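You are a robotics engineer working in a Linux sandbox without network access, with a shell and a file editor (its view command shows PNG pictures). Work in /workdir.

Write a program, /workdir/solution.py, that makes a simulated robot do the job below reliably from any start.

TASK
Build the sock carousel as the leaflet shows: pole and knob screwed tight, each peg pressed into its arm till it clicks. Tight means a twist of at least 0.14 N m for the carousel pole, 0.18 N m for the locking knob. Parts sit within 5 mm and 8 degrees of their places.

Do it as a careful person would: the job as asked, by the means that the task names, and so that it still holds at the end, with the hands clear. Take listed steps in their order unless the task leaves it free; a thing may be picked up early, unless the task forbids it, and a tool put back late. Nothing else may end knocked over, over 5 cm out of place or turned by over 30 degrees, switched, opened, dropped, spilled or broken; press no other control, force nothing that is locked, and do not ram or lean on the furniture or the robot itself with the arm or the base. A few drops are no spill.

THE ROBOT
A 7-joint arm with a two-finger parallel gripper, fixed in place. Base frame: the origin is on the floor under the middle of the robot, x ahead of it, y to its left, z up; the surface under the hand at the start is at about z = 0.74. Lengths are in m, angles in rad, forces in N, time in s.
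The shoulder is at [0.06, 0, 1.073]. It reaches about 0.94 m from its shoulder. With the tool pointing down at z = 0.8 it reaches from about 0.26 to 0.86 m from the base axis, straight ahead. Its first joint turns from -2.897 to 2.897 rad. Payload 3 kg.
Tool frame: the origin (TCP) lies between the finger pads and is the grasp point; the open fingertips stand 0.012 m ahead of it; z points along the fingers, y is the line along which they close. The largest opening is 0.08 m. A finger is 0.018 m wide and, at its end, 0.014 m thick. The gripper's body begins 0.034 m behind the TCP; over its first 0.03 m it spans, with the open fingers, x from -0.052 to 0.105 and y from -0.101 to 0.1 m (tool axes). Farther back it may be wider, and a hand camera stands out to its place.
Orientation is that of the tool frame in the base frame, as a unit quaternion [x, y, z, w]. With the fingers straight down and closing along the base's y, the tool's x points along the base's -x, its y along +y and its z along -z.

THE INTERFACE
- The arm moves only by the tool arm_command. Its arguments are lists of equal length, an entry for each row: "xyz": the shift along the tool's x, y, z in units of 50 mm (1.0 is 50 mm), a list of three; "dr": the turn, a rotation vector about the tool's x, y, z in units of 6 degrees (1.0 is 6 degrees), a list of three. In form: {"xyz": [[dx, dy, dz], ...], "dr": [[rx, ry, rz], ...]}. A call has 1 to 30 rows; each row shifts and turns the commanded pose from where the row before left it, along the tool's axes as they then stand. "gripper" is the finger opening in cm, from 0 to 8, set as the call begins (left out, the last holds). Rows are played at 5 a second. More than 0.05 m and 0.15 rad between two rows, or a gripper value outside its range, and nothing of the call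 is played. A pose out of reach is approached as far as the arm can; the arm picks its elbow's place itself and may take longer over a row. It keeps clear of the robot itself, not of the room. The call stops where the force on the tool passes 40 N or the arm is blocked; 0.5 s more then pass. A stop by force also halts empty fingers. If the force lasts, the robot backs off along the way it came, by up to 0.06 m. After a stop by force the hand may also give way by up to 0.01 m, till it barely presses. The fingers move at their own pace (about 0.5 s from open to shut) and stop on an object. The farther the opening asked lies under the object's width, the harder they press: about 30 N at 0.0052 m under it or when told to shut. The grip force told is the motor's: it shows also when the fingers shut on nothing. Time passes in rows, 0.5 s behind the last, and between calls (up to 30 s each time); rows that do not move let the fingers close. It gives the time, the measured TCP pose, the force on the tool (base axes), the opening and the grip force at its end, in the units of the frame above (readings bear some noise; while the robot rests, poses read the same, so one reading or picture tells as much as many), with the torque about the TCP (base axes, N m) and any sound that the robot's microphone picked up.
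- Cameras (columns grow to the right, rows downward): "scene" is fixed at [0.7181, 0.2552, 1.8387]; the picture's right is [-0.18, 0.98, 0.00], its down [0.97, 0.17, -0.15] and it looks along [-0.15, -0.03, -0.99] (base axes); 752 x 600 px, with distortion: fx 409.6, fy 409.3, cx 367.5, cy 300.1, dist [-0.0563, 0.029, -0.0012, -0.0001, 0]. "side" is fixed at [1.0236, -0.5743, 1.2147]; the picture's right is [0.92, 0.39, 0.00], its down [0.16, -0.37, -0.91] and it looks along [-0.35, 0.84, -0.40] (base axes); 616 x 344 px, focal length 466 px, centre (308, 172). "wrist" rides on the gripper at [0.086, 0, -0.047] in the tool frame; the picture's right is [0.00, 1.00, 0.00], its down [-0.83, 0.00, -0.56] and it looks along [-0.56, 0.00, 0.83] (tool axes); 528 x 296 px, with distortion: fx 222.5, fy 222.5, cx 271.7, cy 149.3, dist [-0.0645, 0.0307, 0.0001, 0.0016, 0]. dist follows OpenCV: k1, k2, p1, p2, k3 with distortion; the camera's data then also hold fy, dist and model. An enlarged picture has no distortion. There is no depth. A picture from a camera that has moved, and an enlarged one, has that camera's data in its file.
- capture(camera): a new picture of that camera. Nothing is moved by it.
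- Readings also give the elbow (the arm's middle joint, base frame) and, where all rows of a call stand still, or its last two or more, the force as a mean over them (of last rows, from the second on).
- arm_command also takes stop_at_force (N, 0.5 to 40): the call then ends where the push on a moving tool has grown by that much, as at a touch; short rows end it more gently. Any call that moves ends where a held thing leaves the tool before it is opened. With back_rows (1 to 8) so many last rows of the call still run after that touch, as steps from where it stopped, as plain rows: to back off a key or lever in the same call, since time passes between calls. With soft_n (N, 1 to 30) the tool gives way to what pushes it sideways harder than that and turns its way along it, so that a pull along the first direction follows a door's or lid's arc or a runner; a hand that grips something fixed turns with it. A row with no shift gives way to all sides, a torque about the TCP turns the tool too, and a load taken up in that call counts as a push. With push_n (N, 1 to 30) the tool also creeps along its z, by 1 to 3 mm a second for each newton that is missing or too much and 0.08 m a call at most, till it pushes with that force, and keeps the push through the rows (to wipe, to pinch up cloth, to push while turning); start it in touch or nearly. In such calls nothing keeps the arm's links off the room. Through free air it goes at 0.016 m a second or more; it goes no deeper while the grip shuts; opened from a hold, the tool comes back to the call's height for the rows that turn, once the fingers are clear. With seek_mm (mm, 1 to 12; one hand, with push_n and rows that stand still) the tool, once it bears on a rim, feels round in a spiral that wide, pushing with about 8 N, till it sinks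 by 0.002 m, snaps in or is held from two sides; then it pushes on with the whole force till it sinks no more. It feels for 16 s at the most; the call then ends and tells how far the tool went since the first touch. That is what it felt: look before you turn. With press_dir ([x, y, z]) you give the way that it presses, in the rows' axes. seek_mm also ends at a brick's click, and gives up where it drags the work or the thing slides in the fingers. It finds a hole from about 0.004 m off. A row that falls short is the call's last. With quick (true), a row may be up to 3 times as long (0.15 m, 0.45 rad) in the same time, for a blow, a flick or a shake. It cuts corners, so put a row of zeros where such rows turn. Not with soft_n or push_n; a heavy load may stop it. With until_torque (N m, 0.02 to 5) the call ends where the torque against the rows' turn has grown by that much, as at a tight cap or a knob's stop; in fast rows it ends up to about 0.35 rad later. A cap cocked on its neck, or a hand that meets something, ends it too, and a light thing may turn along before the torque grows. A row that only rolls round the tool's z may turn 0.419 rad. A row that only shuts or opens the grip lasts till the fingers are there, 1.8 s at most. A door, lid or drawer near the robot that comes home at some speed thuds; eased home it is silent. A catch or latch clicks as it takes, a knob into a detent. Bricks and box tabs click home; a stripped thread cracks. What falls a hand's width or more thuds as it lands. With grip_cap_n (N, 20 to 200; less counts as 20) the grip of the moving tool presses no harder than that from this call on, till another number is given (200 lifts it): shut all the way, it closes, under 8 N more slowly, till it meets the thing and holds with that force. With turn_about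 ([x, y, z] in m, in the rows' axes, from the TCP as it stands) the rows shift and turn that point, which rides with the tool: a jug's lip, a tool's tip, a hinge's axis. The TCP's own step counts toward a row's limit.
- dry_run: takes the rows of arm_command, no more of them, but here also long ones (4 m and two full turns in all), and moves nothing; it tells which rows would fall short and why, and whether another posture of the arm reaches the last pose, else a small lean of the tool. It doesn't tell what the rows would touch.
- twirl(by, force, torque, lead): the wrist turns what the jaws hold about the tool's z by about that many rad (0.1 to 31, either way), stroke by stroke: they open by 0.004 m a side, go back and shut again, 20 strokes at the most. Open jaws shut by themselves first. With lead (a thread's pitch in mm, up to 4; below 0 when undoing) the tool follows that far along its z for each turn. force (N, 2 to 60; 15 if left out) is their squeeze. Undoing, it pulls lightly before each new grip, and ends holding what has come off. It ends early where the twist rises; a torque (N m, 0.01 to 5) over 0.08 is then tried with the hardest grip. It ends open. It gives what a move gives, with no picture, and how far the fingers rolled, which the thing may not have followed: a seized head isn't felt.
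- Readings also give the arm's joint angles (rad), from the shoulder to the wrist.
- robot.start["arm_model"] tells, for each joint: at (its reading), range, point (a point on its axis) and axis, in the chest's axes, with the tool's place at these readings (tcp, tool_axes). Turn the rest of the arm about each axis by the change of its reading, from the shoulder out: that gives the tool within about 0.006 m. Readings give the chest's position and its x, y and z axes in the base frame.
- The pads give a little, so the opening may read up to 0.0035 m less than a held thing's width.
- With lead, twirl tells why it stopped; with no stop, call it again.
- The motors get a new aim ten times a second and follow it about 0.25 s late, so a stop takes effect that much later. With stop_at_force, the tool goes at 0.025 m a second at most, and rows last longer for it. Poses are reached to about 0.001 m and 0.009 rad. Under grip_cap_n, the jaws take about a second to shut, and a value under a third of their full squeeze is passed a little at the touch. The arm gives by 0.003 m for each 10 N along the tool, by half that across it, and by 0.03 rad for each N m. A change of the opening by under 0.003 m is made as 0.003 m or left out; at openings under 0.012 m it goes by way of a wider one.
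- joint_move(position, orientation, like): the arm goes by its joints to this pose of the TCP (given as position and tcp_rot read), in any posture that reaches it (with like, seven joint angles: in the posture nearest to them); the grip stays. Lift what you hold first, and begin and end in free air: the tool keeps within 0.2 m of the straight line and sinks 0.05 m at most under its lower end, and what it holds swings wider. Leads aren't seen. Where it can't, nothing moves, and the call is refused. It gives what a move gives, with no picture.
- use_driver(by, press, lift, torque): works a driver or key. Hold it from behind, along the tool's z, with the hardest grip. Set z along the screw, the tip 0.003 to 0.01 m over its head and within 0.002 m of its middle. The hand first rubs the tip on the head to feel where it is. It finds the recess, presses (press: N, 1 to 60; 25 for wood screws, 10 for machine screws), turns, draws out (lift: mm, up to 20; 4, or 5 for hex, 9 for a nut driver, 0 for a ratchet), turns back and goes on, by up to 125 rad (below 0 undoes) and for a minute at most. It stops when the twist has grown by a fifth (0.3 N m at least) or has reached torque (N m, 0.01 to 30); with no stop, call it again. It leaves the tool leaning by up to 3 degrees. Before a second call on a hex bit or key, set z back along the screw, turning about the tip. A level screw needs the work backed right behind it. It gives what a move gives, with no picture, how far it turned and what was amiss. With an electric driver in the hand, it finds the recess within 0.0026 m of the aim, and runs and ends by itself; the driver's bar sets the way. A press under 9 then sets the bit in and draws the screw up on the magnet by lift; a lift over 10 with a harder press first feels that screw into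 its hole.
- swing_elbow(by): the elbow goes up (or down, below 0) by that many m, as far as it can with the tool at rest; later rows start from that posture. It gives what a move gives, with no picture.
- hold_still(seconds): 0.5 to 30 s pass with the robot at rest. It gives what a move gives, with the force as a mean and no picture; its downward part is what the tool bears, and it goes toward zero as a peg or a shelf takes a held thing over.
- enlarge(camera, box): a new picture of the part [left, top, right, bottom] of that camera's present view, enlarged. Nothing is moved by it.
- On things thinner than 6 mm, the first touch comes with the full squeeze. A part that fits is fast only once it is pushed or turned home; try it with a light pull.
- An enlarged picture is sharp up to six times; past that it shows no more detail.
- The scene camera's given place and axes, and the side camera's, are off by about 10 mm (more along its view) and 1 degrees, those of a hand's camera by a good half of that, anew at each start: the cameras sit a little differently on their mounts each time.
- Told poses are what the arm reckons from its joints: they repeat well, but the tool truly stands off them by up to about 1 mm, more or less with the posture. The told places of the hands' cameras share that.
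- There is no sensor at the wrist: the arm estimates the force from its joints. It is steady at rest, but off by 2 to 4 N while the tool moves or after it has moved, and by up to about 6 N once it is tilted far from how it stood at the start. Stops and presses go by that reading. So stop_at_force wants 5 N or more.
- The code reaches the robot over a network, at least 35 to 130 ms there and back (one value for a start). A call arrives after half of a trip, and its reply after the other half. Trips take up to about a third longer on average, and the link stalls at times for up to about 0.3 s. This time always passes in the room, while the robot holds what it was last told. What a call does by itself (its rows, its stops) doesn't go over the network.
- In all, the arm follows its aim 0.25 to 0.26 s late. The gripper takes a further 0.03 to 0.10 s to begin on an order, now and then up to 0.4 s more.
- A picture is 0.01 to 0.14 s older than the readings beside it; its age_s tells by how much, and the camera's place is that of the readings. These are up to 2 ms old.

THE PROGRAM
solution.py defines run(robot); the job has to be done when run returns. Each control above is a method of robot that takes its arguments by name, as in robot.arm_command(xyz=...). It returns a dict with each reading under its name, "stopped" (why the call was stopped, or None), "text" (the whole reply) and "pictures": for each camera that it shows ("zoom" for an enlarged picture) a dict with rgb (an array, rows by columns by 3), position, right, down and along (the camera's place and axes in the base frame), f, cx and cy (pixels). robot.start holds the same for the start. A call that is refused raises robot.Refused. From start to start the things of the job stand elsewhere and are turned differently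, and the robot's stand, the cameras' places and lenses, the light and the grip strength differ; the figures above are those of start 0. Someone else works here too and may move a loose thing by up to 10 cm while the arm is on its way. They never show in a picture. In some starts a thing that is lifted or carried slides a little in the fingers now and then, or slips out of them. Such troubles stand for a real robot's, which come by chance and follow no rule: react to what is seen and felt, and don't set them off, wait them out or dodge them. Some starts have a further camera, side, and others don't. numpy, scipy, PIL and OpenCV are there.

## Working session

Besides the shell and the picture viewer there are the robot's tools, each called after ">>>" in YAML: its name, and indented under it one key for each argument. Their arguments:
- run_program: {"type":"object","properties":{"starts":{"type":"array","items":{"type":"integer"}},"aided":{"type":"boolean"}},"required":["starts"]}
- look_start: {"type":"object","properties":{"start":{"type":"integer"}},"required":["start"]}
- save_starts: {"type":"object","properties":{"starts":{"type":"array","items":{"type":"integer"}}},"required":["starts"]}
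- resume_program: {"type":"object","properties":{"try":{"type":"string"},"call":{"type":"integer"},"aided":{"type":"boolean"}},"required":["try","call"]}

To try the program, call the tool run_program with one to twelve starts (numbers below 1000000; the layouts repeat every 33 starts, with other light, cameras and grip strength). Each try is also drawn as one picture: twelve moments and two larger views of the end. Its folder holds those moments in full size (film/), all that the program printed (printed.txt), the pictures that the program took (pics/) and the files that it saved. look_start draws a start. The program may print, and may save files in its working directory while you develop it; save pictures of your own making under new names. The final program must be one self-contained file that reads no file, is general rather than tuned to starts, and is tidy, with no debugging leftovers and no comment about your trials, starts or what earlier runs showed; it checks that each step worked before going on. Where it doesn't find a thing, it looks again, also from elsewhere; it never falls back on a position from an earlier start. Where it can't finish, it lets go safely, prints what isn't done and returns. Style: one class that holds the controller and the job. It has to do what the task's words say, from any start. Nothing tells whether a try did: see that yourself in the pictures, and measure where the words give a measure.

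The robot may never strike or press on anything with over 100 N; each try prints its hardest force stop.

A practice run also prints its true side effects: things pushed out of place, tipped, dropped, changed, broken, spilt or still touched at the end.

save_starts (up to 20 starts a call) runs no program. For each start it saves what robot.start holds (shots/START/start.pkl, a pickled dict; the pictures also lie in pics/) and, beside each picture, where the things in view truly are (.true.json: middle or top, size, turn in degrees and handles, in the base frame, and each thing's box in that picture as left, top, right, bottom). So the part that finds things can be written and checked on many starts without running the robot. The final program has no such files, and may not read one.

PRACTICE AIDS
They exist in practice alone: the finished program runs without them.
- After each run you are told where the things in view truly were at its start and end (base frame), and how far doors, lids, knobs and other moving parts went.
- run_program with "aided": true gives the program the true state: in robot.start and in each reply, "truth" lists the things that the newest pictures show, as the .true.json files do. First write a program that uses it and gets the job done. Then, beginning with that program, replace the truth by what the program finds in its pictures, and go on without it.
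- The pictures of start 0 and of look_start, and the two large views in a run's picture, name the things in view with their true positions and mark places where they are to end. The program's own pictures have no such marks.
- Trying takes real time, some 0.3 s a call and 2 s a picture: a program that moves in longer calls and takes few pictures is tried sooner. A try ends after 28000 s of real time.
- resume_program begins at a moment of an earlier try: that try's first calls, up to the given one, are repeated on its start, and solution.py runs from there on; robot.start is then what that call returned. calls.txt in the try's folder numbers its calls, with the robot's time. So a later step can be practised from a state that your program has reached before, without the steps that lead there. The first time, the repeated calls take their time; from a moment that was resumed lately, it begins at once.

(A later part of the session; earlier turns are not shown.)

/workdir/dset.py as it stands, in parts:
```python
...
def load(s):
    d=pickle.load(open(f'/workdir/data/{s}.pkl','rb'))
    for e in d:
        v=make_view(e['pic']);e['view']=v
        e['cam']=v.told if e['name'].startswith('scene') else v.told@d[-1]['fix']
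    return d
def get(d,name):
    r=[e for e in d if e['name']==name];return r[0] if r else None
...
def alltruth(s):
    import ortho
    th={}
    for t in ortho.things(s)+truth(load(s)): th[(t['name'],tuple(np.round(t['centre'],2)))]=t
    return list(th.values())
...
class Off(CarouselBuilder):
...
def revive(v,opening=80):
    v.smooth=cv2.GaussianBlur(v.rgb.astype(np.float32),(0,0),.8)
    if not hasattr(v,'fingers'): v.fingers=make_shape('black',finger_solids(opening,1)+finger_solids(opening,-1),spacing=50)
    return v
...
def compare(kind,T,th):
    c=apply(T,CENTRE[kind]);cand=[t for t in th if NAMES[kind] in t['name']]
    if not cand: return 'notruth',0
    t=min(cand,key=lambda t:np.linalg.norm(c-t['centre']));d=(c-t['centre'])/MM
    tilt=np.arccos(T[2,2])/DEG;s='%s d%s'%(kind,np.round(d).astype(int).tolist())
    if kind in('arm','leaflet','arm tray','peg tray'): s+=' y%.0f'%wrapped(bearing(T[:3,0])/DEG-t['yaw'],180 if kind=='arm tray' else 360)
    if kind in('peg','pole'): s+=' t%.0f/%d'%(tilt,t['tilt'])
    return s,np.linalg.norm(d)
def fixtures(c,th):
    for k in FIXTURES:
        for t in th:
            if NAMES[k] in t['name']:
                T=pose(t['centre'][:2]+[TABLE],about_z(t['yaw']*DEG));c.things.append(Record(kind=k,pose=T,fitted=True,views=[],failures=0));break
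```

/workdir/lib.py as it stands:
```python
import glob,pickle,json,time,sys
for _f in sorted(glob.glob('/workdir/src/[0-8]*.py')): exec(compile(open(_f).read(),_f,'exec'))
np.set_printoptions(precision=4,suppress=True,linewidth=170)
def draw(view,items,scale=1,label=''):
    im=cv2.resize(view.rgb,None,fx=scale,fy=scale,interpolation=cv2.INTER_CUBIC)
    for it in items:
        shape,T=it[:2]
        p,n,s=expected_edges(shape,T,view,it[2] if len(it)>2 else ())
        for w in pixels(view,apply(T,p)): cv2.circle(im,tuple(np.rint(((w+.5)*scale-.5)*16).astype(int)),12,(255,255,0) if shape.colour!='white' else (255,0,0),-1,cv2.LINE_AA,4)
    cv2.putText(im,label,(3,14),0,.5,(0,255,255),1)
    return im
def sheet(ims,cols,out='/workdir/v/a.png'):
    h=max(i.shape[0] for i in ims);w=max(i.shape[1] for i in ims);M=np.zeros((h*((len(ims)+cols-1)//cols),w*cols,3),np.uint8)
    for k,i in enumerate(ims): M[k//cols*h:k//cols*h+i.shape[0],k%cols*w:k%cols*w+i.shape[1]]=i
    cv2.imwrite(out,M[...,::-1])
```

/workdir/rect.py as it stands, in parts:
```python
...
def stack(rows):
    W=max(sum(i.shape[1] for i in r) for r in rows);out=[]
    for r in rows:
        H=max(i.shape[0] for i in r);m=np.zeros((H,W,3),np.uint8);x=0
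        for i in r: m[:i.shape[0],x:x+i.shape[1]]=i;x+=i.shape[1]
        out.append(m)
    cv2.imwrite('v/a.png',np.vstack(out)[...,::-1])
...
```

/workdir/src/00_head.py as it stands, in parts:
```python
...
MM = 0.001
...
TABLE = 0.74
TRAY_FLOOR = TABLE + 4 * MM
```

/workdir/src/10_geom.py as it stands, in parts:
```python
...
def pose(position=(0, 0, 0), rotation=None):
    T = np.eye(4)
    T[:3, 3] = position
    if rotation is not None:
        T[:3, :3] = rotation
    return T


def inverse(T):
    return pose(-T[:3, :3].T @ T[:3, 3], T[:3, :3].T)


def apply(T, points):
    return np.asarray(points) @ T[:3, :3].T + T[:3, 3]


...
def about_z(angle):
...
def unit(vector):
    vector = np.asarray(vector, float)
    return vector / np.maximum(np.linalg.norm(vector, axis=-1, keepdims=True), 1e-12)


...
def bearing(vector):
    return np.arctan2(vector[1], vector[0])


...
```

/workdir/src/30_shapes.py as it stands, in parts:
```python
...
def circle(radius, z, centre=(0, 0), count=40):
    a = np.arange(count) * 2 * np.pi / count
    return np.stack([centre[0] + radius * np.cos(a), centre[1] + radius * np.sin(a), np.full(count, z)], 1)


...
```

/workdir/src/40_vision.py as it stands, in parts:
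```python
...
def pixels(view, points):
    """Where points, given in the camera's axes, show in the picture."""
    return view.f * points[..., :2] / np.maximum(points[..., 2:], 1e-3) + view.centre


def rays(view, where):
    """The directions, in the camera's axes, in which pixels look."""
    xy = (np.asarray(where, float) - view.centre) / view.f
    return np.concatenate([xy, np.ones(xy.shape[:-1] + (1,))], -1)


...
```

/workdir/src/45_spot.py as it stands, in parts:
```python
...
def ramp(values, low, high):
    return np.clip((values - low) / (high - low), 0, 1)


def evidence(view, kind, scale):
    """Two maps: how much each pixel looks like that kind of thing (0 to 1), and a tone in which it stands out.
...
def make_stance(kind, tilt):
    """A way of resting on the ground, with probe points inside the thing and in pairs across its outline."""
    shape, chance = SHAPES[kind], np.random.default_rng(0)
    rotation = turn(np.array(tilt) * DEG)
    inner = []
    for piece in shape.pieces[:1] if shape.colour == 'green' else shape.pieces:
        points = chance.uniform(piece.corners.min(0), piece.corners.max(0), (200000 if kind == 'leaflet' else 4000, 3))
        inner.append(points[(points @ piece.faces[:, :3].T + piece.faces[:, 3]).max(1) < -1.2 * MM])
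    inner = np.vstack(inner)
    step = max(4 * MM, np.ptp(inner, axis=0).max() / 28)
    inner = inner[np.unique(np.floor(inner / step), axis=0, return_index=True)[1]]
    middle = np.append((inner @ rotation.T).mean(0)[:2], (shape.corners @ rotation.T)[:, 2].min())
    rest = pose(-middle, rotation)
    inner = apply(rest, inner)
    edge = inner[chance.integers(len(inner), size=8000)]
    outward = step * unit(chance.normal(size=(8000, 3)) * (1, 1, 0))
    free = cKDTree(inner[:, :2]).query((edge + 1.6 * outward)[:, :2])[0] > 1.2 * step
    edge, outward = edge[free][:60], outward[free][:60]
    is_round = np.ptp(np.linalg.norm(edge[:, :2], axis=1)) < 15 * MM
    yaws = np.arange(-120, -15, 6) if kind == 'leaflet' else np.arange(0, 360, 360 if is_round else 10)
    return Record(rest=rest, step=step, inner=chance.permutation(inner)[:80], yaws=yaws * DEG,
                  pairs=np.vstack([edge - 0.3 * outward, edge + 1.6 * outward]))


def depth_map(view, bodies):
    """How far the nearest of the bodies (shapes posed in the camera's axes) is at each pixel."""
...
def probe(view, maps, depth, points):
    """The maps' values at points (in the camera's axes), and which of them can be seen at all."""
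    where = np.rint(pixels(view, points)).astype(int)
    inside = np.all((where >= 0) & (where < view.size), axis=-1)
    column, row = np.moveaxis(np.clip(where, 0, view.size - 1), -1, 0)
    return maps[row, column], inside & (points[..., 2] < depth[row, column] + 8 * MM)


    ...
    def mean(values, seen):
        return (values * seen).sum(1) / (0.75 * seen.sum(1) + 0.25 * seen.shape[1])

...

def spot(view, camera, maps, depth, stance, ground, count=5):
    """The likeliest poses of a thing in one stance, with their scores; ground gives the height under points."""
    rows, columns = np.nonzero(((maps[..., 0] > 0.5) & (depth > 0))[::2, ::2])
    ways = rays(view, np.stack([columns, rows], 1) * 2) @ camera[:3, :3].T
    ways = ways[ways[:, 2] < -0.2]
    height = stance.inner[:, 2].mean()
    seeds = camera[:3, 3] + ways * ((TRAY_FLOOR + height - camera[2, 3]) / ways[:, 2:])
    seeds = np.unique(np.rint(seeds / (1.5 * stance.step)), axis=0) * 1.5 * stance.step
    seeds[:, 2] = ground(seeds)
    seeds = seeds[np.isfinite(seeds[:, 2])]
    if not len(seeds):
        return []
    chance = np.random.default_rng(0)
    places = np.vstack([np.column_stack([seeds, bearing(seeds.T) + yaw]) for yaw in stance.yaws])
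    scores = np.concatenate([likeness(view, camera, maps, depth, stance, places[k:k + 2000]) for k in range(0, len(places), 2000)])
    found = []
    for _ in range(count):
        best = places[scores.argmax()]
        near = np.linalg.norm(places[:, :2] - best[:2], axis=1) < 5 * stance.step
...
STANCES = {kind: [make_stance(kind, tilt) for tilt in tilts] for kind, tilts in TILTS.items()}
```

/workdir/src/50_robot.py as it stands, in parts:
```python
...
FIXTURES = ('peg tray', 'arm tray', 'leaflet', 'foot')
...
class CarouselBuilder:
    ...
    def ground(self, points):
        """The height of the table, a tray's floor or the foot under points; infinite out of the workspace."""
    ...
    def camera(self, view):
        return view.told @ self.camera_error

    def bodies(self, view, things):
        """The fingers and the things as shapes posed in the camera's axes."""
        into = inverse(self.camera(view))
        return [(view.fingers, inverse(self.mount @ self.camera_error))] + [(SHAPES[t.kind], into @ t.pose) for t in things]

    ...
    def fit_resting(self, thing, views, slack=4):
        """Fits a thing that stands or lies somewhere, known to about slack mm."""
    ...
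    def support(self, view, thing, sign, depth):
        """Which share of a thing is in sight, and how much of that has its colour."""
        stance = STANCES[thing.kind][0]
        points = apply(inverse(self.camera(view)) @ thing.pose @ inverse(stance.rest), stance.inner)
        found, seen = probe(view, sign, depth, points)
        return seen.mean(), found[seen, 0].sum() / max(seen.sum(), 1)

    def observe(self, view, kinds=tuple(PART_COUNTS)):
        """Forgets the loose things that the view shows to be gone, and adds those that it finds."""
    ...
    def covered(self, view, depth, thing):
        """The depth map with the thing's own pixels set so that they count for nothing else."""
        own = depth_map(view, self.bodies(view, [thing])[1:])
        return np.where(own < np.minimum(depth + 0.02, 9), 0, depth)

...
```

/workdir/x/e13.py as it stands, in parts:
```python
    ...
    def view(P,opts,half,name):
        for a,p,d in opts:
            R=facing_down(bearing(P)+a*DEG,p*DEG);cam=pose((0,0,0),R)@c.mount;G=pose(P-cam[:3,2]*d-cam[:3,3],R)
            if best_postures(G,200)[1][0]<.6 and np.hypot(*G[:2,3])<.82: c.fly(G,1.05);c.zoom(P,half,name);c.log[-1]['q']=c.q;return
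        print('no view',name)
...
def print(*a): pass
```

View /workdir/v/a.png

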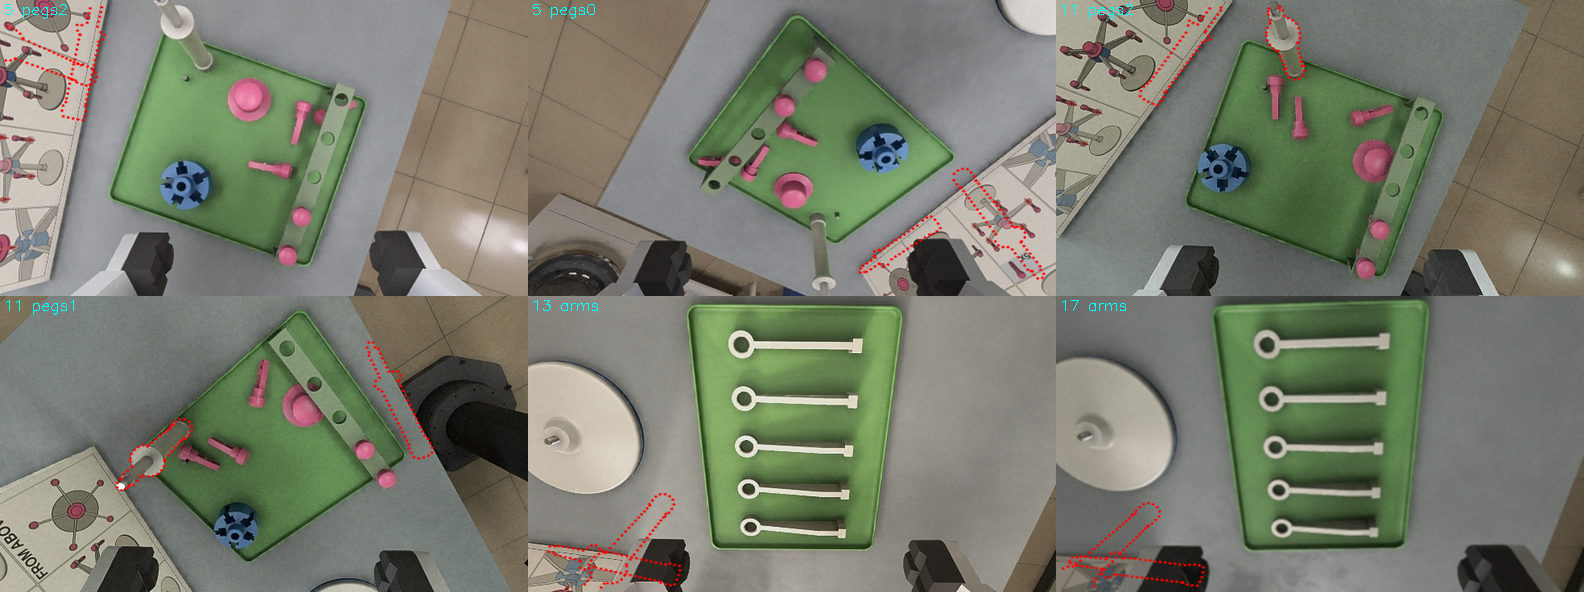

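```bash
cd /workdir; cat > t.py <<'E'
from dset import *
ims=[]
for s in (5,7,8,14,16):
    th=alltruth(s);d=load(s);c=Off(d[-1]['fix']);fixtures(c,th);out=[]
    P=np.array([t['centre'] for t in th if 'pole' in t['name']][0]);row=[]
    for name in ('pegs2','pegs0','pegs1'):
        e=get(d,name)
        v=revive(e['view']);cam=c.camera(v);scale=v.f*max(-cam[2,2],.4)/(cam[2,3]-TABLE)
        sg=evidence(v,'pole',scale)
        w=np.clip(pixels(v,apply(inverse(cam),P)),(60,60),v.size-60).astype(int)
        cr=lambda im: cv2.resize(im[w[1]-60:w[1]+60,w[0]-60:w[0]+60],None,fx=1.7,fy=1.7)
        ims+=[cr(v.rgb),cr(np.dstack([(sg[...,0]*255).astype(np.uint8)]*3))]
sheet(ims,6)
E
python t.py
```

```text
(no output)
```

View /workdir/v/a.png

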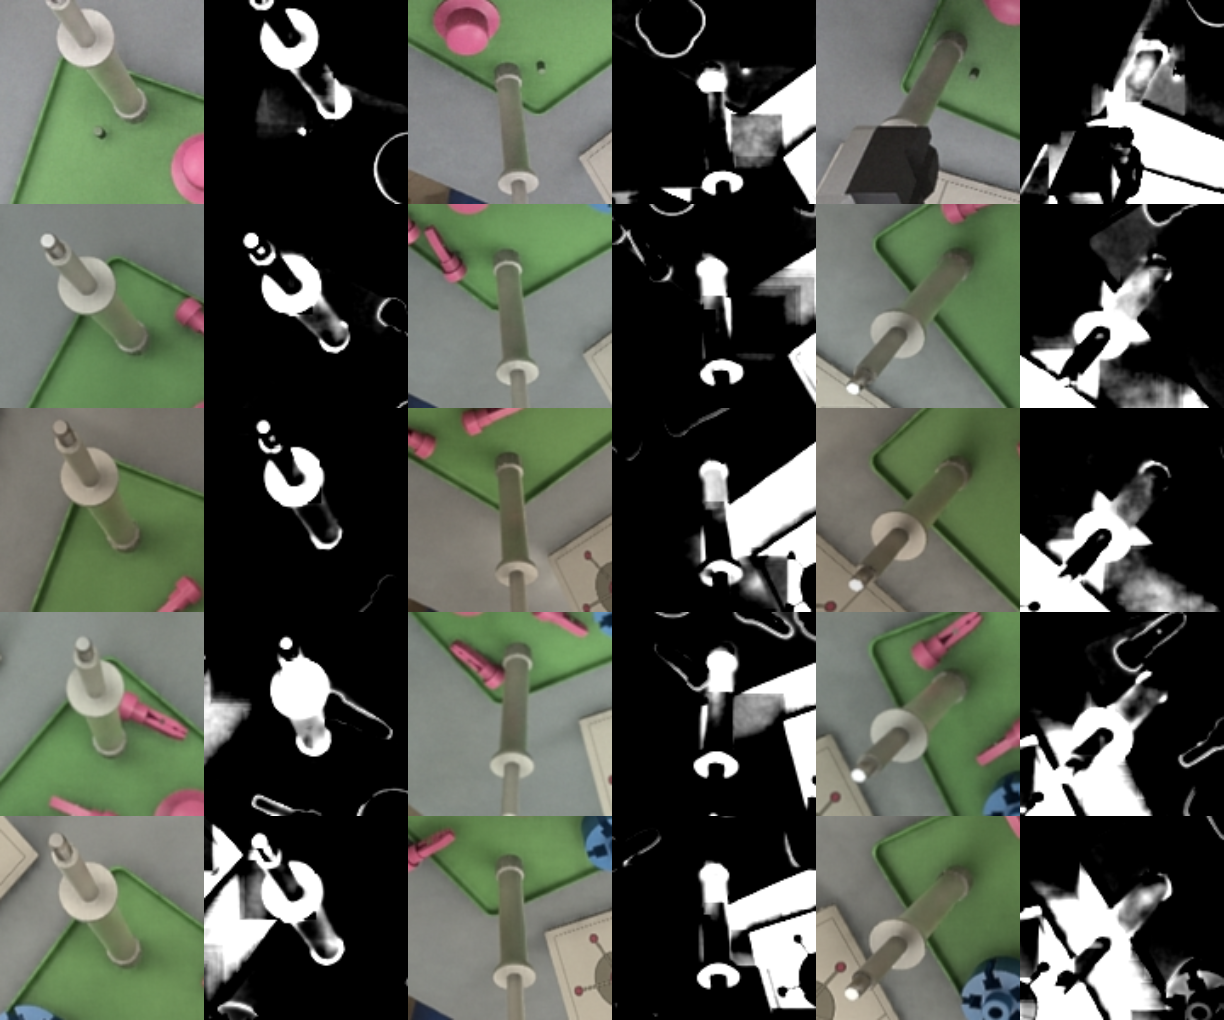

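```bash
cd /workdir; python - <<'E'
import re
p='src/45_spot.py';s=open(p).read()
s=s.replace("""    inner = np.vstack(inner)
    step =""","""    inner = np.vstack(inner)
    if kind == 'pole' and not any(tilt):  # standing, it is bright only at its collar
        inner = inner[np.abs(inner[:, 2] - 119 * MM) < 1.5 * MM]
    step =""")
open(p,'w').write(s)
p='src/50_robot.py';s=open(p).read()
s=s.replace("""        stance = STANCES[thing.kind][0]
""","""        stance = min(STANCES[thing.kind], key=lambda stance: abs(stance.rest[2, 2] - thing.pose[2, 2]))
""")
open(p,'w').write(s)
E
cat > t.py <<'E'
from dset import *
ims=[]
for s in map(int,sys.argv[1:]):
    th=alltruth(s);d=load(s);c=Off(d[-1]['fix']);fixtures(c,th);out=[]
    for name in ('arms','pegs2','pegs0'): 
        if get(d,name): c.observe(revive(get(d,name)['view']),('hub','knob','peg','arm'))
    for name in ('arms','pegs2','pegs0','pegs1'):
        e=get(d,name)
        if not e: continue
        v=revive(e['view']);cam=c.camera(v);scale=v.f*max(-cam[2,2],.4)/(cam[2,3]-TABLE)
        sg=evidence(v,'pole',scale);depth=depth_map(v,c.bodies(v,c.things));o=[];items=[]
        for t in c.things:
            if t.kind not in FIXTURES: depth=c.covered(v,depth,t)
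        for st in STANCES['pole'][:1]:
          for sc,T in spot(v,cam,sg,depth,st,c.ground,4):
            t=Record(kind='pole',pose=T);r=c.fit_resting(t,[v],3);t.pose=r.pose
            err=compare('pole',r.pose,th)[1]
            if err<12 or r.match>.55: o.append('%s%.2f+%.2f/%.1f,%.1f'%('*' if err<12 else ' ',sc,r.match,*c.support(v,t,sg,depth)))
        out.append(name+' '+' '.join(o))
    print(s,' | '.join(out))
E
python t.py 5 7 8 11 14 16 0 1 2 4
```

```text
5 arms  | pegs2  | pegs0  | pegs1 
7 arms  | pegs2  | pegs0  | pegs1 
8 arms  | pegs2 *0.80+0.84/1.0,0.7 | pegs0  | pegs1 *0.78+0.80/1.0,0.7
11 arms  | pegs2  | pegs0  0.75+0.65/1.0,0.8 | pegs1 *0.85+0.87/1.0,0.8  0.81+0.65/1.0,0.9  0.80+0.59/1.0,0.9
14 arms  | pegs2 *0.97+0.88/1.0,1.0 | pegs0  | pegs1 
16 arms  | pegs2 *0.81+0.92/1.0,0.7 | pegs0  | pegs1 
0 arms  | pegs2  | pegs0  | pegs1 
1 arms  | pegs2  | pegs0  | pegs1  0.79+0.61/1.0,0.9
2 arms  | pegs2  | pegs0  | pegs1 
4 arms  | pegs2  0.80+0.58/1.0,1.0  0.73+0.55/1.0,0.7  0.80+0.66/0.8,0.8 | pegs0  0.83+0.56/1.0,1.0 | pegs1 
```

```bash
cd /workdir; python - <<'E'
p='src/45_spot.py';s=open(p).read()
s=s.replace("""    if kind == 'pole' and not any(tilt):  # standing, it is bright only at its collar
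        inner = inner[np.abs(inner[:, 2] - 119 * MM) < 1.5 * MM]
""","")
s=s.replace('''

TILTS =''','''

def spot_standing_pole(view, camera, depth, ground, count=3):
    """Like spot, but by the outline alone: a standing pole is dim but for its collar."""
    rows, columns = np.nonzero(depth[::2, ::2] > 0)
    seeds = on_level(view, camera, np.stack([columns, rows], 1) * 2, TRAY_FLOOR + 0.12, ground)
    sides = [(0, side * radius, z) for side in (1, -1) for radius, z in [(11, z) for z in range(20, 100, 12)] + [(6, 140), (6, 155)]]
    outline = np.vstack([circle(16, 121, count=16)[2:-1], sides]) * MM
    outward = 2 * MM * unit(outline * (1, 1, 0))
    into, scores = inverse(camera), [np.zeros(0)]
    for part in np.array_split(seeds, len(seeds) // 4000 + 1):
        axes = (into[:3, :3] @ about_z(bearing((part - camera[:3, 3]).T))).transpose(0, 2, 1)
        (inside, seen), (outside, _) = [probe(view, view.smooth, depth, points @ axes + apply(into, part)[:, None])
                                        for points in (outline - outward, outline + outward)]
        step = (inside - outside) / (inside.mean(-1, keepdims=True) + 30)
        collar, shaft = ramp(step[:, :13].mean(-1), 0.02, 0.12), ramp(np.linalg.norm(step[:, 13:], axis=-1), 0.04, 0.15)
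        scores.append(np.sqrt((collar * seen[:, :13]).mean(1) * (shaft * seen[:, 13:]).mean(1)))
    scores, found = np.concatenate(scores), []
    for _ in range(min(count, len(seeds))):
        found.append((scores.max(), pose(seeds[scores.argmax()])))
        scores[np.linalg.norm(seeds - found[-1][1][:3, 3], axis=1) < 0.02] = 0
    return found


TILTS =''')
s=s.replace('''def spot(view,''','''def on_level(view, camera, where, level, ground):
    """The points on the ground under those that show at these pixels and lie at that level."""
    ways = rays(view, where) @ camera[:3, :3].T
    ways = ways[ways[:, 2] < -0.2]
    points = camera[:3, 3] + ways * ((level - camera[2, 3]) / ways[:, 2:])
    points[:, 2] = ground(points)
    return points[np.isfinite(points[:, 2])]


def spot(view,''')
a=s.index("    ways = rays(view, np.stack([columns, rows], 1) * 2) @");b=s.index("    if not len(seeds):")
s=s[:a]+'''    seeds = on_level(view, camera, np.stack([columns, rows], 1) * 2, TRAY_FLOOR + stance.inner[:, 2].mean(), ground)
    seeds = seeds[np.unique(np.rint(seeds[:, :2] / (1.5 * stance.step)), axis=0, return_index=True)[1]]
'''+s[b:]
open(p,'w').write(s)
E
sed -i 's/for sc,T in spot(v,cam,sg,depth,st,c.ground,4)/for sc,T in spot_standing_pole(v,cam,depth,c.ground)/; s/r.match>.55/r.match+sc>1.2/' t.py; time python t.py 5 7 8 11 14 16 0 1 2 4
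```

```text
5 arms  | pegs2 *0.92+0.93/0.9,0.6 | pegs0 *0.80+0.97/0.9,0.4 | pegs1 
7 arms  | pegs2 *0.96+0.92/1.0,0.6 | pegs0 *0.91+0.97/0.9,0.5 | pegs1 *0.88+0.80/1.0,0.6
8 arms  | pegs2 *0.86+0.88/1.0,0.5 | pegs0 *0.81+0.93/0.9,0.5 | pegs1 *0.95+0.87/1.0,0.5
11 arms  | pegs2 *0.93+0.93/1.0,0.6 | pegs0 *0.86+0.90/0.9,0.3 | pegs1 *1.00+0.92/1.0,0.9  0.59+0.64/1.0,0.4
14 arms  | pegs2 *0.95+0.96/1.0,0.9 | pegs0 *0.91+0.93/0.9,0.6 | pegs1 *0.98+0.88/1.0,0.5
16 arms  | pegs2 *0.96+0.92/1.0,0.6 | pegs0 *0.90+0.95/0.9,0.6 | pegs1 *0.85+0.91/1.0,0.6  0.69+0.54/0.7,0.5  0.63+0.62/0.7,0.5
0 arms  | pegs2  | pegs0  | pegs1 
1 arms  | pegs2  | pegs0  | pegs1 
2 arms  | pegs2  0.66+0.62/0.9,0.6 | pegs0  | pegs1 
4 arms  | pegs2  0.72+0.66/1.0,0.9  0.66+0.54/1.0,0.6 | pegs0  | pegs1  0.65+0.73/1.0,0.3  0.62+0.63/1.0,0.0
real	1m5.834s
user	1m10.457s
sys	0m0.792s
```

```bash
cd /workdir; ls -la x; ls runs | tr '\n' ' ' | cut -c1-900; echo; grep -l twirl x/*; cat x/e12.py x/e14.py | cut -c1-260
```

```text
total 88
drwxr-xr-x  2 agent agent 4096 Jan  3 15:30 .
drwxr-xr-x 10 agent agent 4096 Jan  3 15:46 ..
-rw-r--r--  1 agent agent 3497 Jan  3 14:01 base.py
-rw-r--r--  1 agent agent 5678 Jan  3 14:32 ctl.py
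-rw-r--r--  1 agent agent 2305 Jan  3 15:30 dev.py
-rw-r--r--  1 agent agent  969 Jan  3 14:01 e1.py
-rw-r--r--  1 agent agent  864 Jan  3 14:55 e10.py
-rw-r--r--  1 agent agent 1362 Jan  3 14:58 e11.py
-rw-r--r--  1 agent agent 2244 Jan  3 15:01 e12.py
-rw-r--r--  1 agent agent 1568 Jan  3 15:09 e13.py
-rw-r--r--  1 agent agent 2285 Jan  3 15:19 e14.py
-rw-r--r--  1 agent agent 2126 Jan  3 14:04 e2.py
-rw-r--r--  1 agent agent 1449 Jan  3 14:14 e3.py
-rw-r--r--  1 agent agent  851 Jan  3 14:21 e4.py
-rw-r--r--  1 agent agent 2437 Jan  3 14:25 e5.py
-rw-r--r--  1 agent agent 1250 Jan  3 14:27 e6.py
-rw-r--r--  1 agent agent 2430 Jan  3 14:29 e7.py
-rw-r--r--  1 agent agent 2470 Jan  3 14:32 e8.py
-rw-r--r--  1 agent agent 3191 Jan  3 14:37 e9.py
-rw-r--r--  1 agent agent 2422 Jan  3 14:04 kin.py
-rw-r--r--  1 agent agent  328 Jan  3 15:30 s1.py
002_start0 003_start0 004_start3 005_start16 006_start16 007_start16 008_start16 009_start16 010_start16 011_start16 012_start16 013_start16 014_start16 015_start16 016_start16 017_start16 018_start0 018_start1 018_start2 018_start3 018_start4 018_start5 018_start6 018_start7 018_start8 018_start9 019_start10 019_start11 019_start12 019_start13 019_start14 019_start15 019_start16 019_start17 019_start18 019_start19 020_start16 021_start0 021_start1 021_start10 021_start11 021_start2 021_start3 021_start4 021_start5 021_start6 021_start7 021_start8 021_start9 

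x/e11.py
x/e3.py
x/e9.py
def job(c):
    c.pics=pickle.load(open('/workdir/shots/16/start.pkl','rb'))['pictures'];c.fix=nudged(np.eye(4),[0.0033,0.0052,0.0073,-0.0071,-0.0036,-0.0025])
    F=np.array([.44,.386,.74]);az=bearing(F)+np.pi;c.side(F+.12*Z,.13)
    def st(w):
        t=c.last['truth'];g=lambda n:[a for a in t if n in a['name']][0]
        print(w,'z %.1f'%(c.tool[2,3]*1e3),'F',c.last['wrist_force'],[(g(n)['yaw'],g(n)['tilt']) for n in('knob','hub','pole','foot')],[(a['centre'],a['tilt']) for a in t if 'swivel' in a['name'] and a['centre'][2]>.83],[a['tilt'] for a in t if 'carousel arm' 
    c.grip(40,grip_cap_n=200)
    for k,(P,ya) in enumerate([((.578,.136),-102),((.542,.17),-31)]):
        peg=pose([*P,.747],about_z(-44*DEG));G=pose([0,0,.0605],facing_down(np.pi))
        c.fly(shifted(peg@G,.06*Z),1.02);peg=c.measure('peg',peg,c.zoom(peg[:3,3]+.045*Z,.04,'peg'),[.003,.003,.0005,.002,.002,1e-4])
        c.move(shifted(peg@G,.02*Z));c.move(peg@G,stop_at_force=10);c.grip(0);c.say('grip');held=inverse(c.tool)@peg
        arm=pose(F+.157*Z,about_z(ya*DEG)@turn(2*DEG*Y));ring=apply(arm,[RING_RADIUS,0,.01])
        c.fly(pose(ring+.066*Z,facing_down((ya+180+[90,0][k])*DEG)),1.04)
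        v=c.zoom(c.tool[:3,3]-.04*Z,.06,'hover');Pg=c.measure('peg',c.tool@held,v,[.001,.0005,.001,.02,.01,.1]);held=inverse(c.tool)@Pg
        arm=c.measure('arm',arm,v,[.002,.003,.001,.005,.02,.02],others=[('peg',Pg)]);ring=apply(arm,[RING_RADIUS,0,.01]);print(ring,Pg[:3,3])
        c.move(shifted(c.aim,(ring-Pg[:3,3])*(1,1,0)));c.side(ring,.05,'pre');c.move(shifted(c.aim,-.056*Z),step=.005,stop_at_force=5);c.side(ring,.05,'touch');c.side(F+.12*Z,.13);st('touch');print('depth',(ring-(c.tool@held)[:3,3])*1e3)
        for i in range(14):
            c.move(shifted(c.aim,-.0015*Z));st('push')
            if c.last['wrist_force'][2]>21 or 'click' in c.last['text']: break
        print(c.last['text'])
        c.side(ring,.05,'pressed');c.side(F+.12*Z,.13);c.move(shifted(c.aim,.005*Z));st('back');c.grip(40);c.move(shifted(c.aim,.05*Z));c.side(ring,.05,'free');c.side(F+.12*Z,.13);st('free')
def job(c):
    c.pics=pickle.load(open('/workdir/shots/16/start.pkl','rb'))['pictures'];c.fix=nudged(np.eye(4),[0.0033,0.0052,0.0073,-0.0071,-0.0036,-0.0025])
    F=np.array([.44,.386,.74]);az=bearing(F)+np.pi;c.side(F+.12*Z,.13)
    def st(w):
        t=c.last['truth'];g=lambda n:[a for a in t if n in a['name']][0]
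        print(w,'z %.1f'%(c.tool[2,3]*1e3),'F',c.last['wrist_force'],[(g(n)['yaw']) for n in('knob','hub','pole','foot')],g('foot')['centre'],[(a['centre'],a['tilt']) for a in t if 'swivel' in a['name'] and a['centre'][2]>.83],str(c.last['stopped'])[:30],[l fo
    c.grip(40,grip_cap_n=200);st('start')
    peg=pose([.578,.136,.747],about_z(-44*DEG));G=pose([0,0,.0605],facing_down(np.pi));ya=-102
    c.fly(shifted(peg@G,.06*Z),1.02);peg=c.measure('peg',peg,c.zoom(peg[:3,3]+.045*Z,.04,'peg'),[.003,.003,.0005,.002,.002,1e-4])
    c.move(shifted(peg@G,.02*Z));c.move(peg@G,stop_at_force=10);c.grip(0);held=inverse(c.tool)@peg
    arm=pose(F+.157*Z,about_z(ya*DEG)@turn(2*DEG*Y));ring=apply(arm,[RING_RADIUS,0,.01])
    c.fly(pose(ring+.066*Z,facing_down((ya+270)*DEG)),1.04)
    v=c.zoom(c.tool[:3,3]-.04*Z,.06,'hover');Pg=c.measure('peg',c.tool@held,v,[.001,.0005,.001,.02,.01,.1]);held=inverse(c.tool)@Pg
    arm=c.measure('arm',arm,v,[.002,.003,.001,.005,.02,.02],others=[('peg',Pg)]);ring=apply(arm,[RING_RADIUS,0,.01]);print(ring)
    c.move(shifted(c.aim,(ring-Pg[:3,3])*(1,1,0)));c.move(shifted(c.aim,-.032*Z),step=.005,stop_at_force=5);st('in')
    c.grip(40);c.move(shifted(c.aim,.02*Z));c.side(ring,.05,'released');st('released');c.grip(0)
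    c.move(pose(ring+.022*Z,c.aim[:3,:3]),step=.005,stop_at_force=5);st('touch')
    for i in range(14):
        c.move(shifted(c.aim,-.0015*Z));st('push')
        if c.last['wrist_force'][2]>25 or 'snap' in c.last['text']: break
    c.move(shifted(c.aim,.05*Z));c.side(ring,.05,'pressed');st('free')
    P=lambda a:F+.1*heading(a*DEG)+.171*Z
    R=facing_down((ya+60)*DEG+np.pi*1.2);R=facing_down(-150*DEG)
    c.fly(pose(P(ya+22)+.06*Z,R),1.0);c.move(pose(P(ya+22),R),stop_at_force=8);st('beside')
    for a in range(ya+12,ya-70,-10):
        c.move(pose(P(a),R),step=.008);st('swept %d'%a)
    c.move(shifted(c.aim,.07*Z));c.side(F+.12*Z,.16,'turned');st('end')
```

```bash
cd /workdir; cat x/e5.py x/e6.py x/e11.py | cut -c1-330; grep -h -i -A1 "twirl\|twist" runs/0{05,15,14}_start16/printed.txt | cut -c1-300 | head -30
```

```text
def job(c):
    c.pics=pickle.load(open('/workdir/shots/16/start.pkl','rb'))['pictures'];c.fix=nudged(np.eye(4),[0.0033,0.0052,0.0073,-0.0071,-0.0036,-0.0025])
    F=np.array([.449,.384,.74]);c.side(F+.1*Z,.11);az=bearing(F)+np.pi
    def st(w):
        t=c.last['truth'];g=lambda n:[a for a in t if n in a['name']][0]
        print(w,'Mz',c.last['wrist_torque'][2],'F',c.last['wrist_force'],'pole',g('pole')['yaw'],'foot',g('foot')['yaw'],'rel',g('pole')['yaw']-g('foot')['yaw'],g('foot')['centre'],c.last['stopped'])
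    c.grip(0);c.cmd([(0,0,0)]*3,[(0,0,3.2)]*3);st('roll');c.grip(50);c.aim=c.tool.copy();c.move(shifted(c.aim,.06*Z))
    R=facing_down(az-60*DEG,55*DEG);G=pose(F+.128*Z,R)
    c.jump(nudged(G,[0,0,-.05,0,0,0]));foot=c.measure('foot',pose(F),c.zoom(F+.05*Z,.1,'tilt'),[.002,.002,.0002,1e-4,1e-4,1e-4]);F=foot[:3,3];print(F)
    G=pose(F+.128*Z,R);c.move(G,stop_at_force=8);c.grip(0);c.say('grip');c.side(F+.1*Z,.11,'grip')
    def spin(a): c.move(pose(c.aim[:3,3],about_z(a*DEG)@c.aim[:3,:3]))
    for i in range(14): spin(-2);st('cw')
    for i in range(10): spin(2);st('ccw')
    for i in range(10): spin(-2);st('cw')
    c.grip(50);c.move(nudged(c.aim,[0,0,-.05,0,0,0]));c.move(shifted(c.aim,.08*Z));st('end')
    # hub
    hub=pose([.736,.283,.744],about_z(16*DEG));a2=bearing(hub[:3,3])+np.pi
    c.jump(pose(hub[:3,3]+.17*Z,facing_down(a2)));c.move(shifted(c.aim,-.05*Z));hub=c.measure('hub',hub,c.zoom(hub[:3,3]+.02*Z,.045,'hub'),[.003,.003,.0005,.002,.002,.03])
    c.move(pose(hub[:3,3]+.041*Z,facing_down(a2)),stop_at_force=10);c.grip(0);c.say('grip');held=inverse(c.tool)@hub
    c.move(shifted(c.aim,.22*Z));c.jump(pose(F+(.202+.041+.015)*Z,facing_down(az)))
    v=c.zoom(c.tool[:3,3]-.06*Z,.075,'hubhover');H=c.measure('hub',c.tool@held,v,[.001,.001,.001,.01,.01,.02]);held=inverse(c.tool)@H;print(held)
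    P=c.measure('pole',pose(F+.03*Z),v,[.003,.003,.0003,1e-4,1e-4,1e-4],others=[('hub',H)]);print(P[:3,3])
    T=pose(P[:3,3]+.176*Z,H[:3,:3]);T[:3,:3]=least_turn(T[:3,2],Z)@T[:3,:3];c.move(T@inverse(held));c.say('pre')
    c.move(shifted(c.aim,-.06*Z),step=.005,stop_at_force=8);c.say('touch');print((c.tool@held)[:3,3]-P[:3,3])
    c.grip(45);c.move(shifted(c.aim,.07*Z));c.side(F+.15*Z,.06,'hubon');print(c.tr('hub'))
    hub=c.measure('hub',pose(P[:3,3]+.1213*Z,T[:3,:3]),c.zoom(P[:3,3]+.14*Z,.045,'hubon'),[.002,.002,.001,.002,.002,.1]);print(hub)
    pickle.dump((F,hub),open('state.pkl','wb'))
def job(c):
    c.pics=pickle.load(open('/workdir/shots/16/start.pkl','rb'))['pictures'];c.fix=nudged(np.eye(4),[0.0033,0.0052,0.0073,-0.0071,-0.0036,-0.0025])
    F=np.array([.4497,.3842,.74]);c.side(F+.1*Z,.11);az=bearing(F)+np.pi
    def st(w):
        t=c.last['truth'];g=lambda n:[a for a in t if n in a['name']][0]
        print(w,'Mz',c.last['wrist_torque'][2],'F',c.last['wrist_force'],'o',c.last['opening'],'pole',g('pole')['yaw'],'foot',g('foot')['yaw'],'rel',g('pole')['yaw']-g('foot')['yaw'],g('foot')['centre'],c.last['stopped'])
    c.grip(0);c.cmd([(0,0,0)]*3,[(0,0,3.2)]*3);st('roll');c.grip(50);c.aim=c.tool.copy();c.move(shifted(c.aim,.06*Z))
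    R=facing_down(az-60*DEG,55*DEG);G=pose(F+.149*Z,R)
    c.jump(nudged(G,[0,0,-.05,0,0,0]));c.zoom(F+.12*Z,.1,'tilt')
    c.move(nudged(G,[0,0,-.002,0,0,0]),stop_at_force=8);c.grip(0);c.say('grip');c.side(F+.14*Z,.06,'grip');c.zoom(F+.15*Z,.05,'tilt');c.side(F+.1*Z,.11,'grip')
    def spin(a): c.move(pose(F+about_z(a*DEG)@(c.aim[:3,3]-F),about_z(a*DEG)@c.aim[:3,:3]))
    for i in range(14): spin(-2);st('cw')
    for i in range(8): spin(2);st('ccw')
    for i in range(4): spin(-6);st('cw')
    c.grip(50);c.move(nudged(c.aim,[0,0,-.05,0,0,0]));c.move(shifted(c.aim,.08*Z));st('end')
def job(c):
    c.pics=pickle.load(open('/workdir/shots/16/start.pkl','rb'))['pictures'];c.fix=nudged(np.eye(4),[0.0033,0.0052,0.0073,-0.0071,-0.0036,-0.0025])
    F=np.array([.4494,.384,.74]);az=bearing(F)+np.pi;c.side(F+.12*Z,.13)
    def st(w):
        t=c.last['truth'];g=lambda n:[a for a in t if n in a['name']][0]
        print(w,'t',c.last['time_s'],'q7 %.0f Mz'%(c.q[6]/DEG),c.last['wrist_torque'][2],'F',c.last['wrist_force'],c.last['grasp_force'],[g(n)['yaw'] for n in('knob','hub','pole','foot')],g('knob')['centre'],str(c.last['stopped'])[:70],[l for l in c.last['text'].split('\n') if 'sound' in l or 'hear' in l or 'twist' in l or 'stro
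    c.grip(0,grip_cap_n=20);st('grip')
    c.cmd([(0,0,0)]*12,[(0,0,2)]*12,until_torque=.15);st('cw')
    for i in range(3):
        c.cmd([(0,0,0)]*2,[(0,0,1.5)]*2);st('slip')
    c.cmd([(0,0,0)]*6,[(0,0,-2)]*6,until_torque=.15);st('ccw')
    c.cmd([(0,0,0)]*6,[(0,0,-2)]*6,until_torque=.15);st('ccw')
    c.cmd([(0,0,0)]*12,[(0,0,3.9)]*12,until_torque=.15);st('cw fast')
    c.cmd([(0,0,0)]*6,[(0,0,-3)]*6);st('ccw')
    c.cmd([(0,0,0)]*25,[(0,0,1)]*25,until_torque=.2);st('cw slow')
    c.cmd([(0,0,0)]*6,[(0,0,-3)]*6);st('ccw')
    c.note(c.robot.twirl(by=4.0,force=12,torque=.25,lead=1.25));st('twirl')
    c.grip(55);c.aim=c.tool.copy();c.move(shifted(c.aim,.06*Z));c.side(F+.12*Z,.13);st('end')
twirl t 95.7 p [449.1 384.6 925. ] F [-0.3, -1.5, 1.3] M [0.01, -0.03, -0.2] o 0.0199 0.1 | ['mean force: [-0.28, -1.48, 1.29]', 'fingers rolled: 12.008', 'strokes: 6']
[{'name': 'carousel pole', 'centre': [0.449, 0.384, 0.858], 'size': [0.032, 0.032, 0.172], 'yaw': 18.0, 'tilt': 0, 'foot_top_z': [0.773, 0.944]}] [{'name': 'weighted carousel foot', 'centre': [0.449, 0.384, 0.761], 'size': [0.16, 0.16, 0.042], 'yaw': 40.0, 'tilt': 0, 'foot_top_z': [0.74, 0.782]}]
twirl t 143.7 p [448.9 384.6 922. ] F [-0.6, -0.5, 2.5] M [-0.1, 0.03, -0.05] o 0.0199 0.0 | ['mean force: [-0.69, -0.47, 2.5]', 'fingers rolled: 12.008', 'strokes: 6']
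[{'name': 'carousel pole', 'centre': [0.449, 0.384, 0.856], 'size': [0.032, 0.032, 0.172], 'yaw': 50.0, 'tilt': 0, 'foot_top_z': [0.77, 0.942]}] [{'name': 'weighted carousel foot', 'centre': [0.449, 0.384, 0.761], 'size': [0.16, 0.16, 0.042], 'yaw': 40.0, 'tilt': 0, 'foot_top_z': [0.74, 0.782]}]
twirl t 171.0 p [442.4 386.  921.3] F [-0.8, 0.8, 1.1] M [-0.18, 0.09, -0.04] o 0.0199 0.0 | ['mean force: [-0.72, 0.57, 0.99]', 'fingers rolled: 4.643', 'strokes: 4', 'stopped: the twist at the wrist rose to the torque asked for']
[{'name': 'carousel pole', 'centre': [0.442, 0.385, 0.856], 'size': [0.032, 0.032, 0.172], 'yaw': -17.0, 'tilt': 0, 'foot_top_z': [0.77, 0.942]}] [{'name': 'weighted carousel foot', 'centre': [0.442, 0.385, 0.761], 'size': [0.16, 0.16, 0.042], 'yaw': 31.0, 'tilt': 0, 'foot_top_z': [0.74, 0.782]}]
twirl t 195.8 p [439.4 387.  922.1] F [-1.8, -0.7, 1.5] M [0.02, -0.08, -0.04] o 0.0199 0.1 | ['mean force: [-1.75, -0.59, 1.42]', 'fingers rolled: 2.635', 'strokes: 4', 'stopped: the twist at the wrist rose to the torque asked for']
[{'name': 'carousel pole', 'centre': [0.439, 0.391, 0.856], 'size': [0.032, 0.032, 0.172], 'yaw': -32.0, 'tilt': 0, 'foot_top_z': [0.77, 0.942]}] [{'name': 'weighted carousel foot', 'centre': [0.439, 0.391, 0.761], 'size': [0.16, 0.16, 0.042], 'yaw': 21.0, 'tilt': 0, 'foot_top_z': [0.74, 0.782]}]
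```

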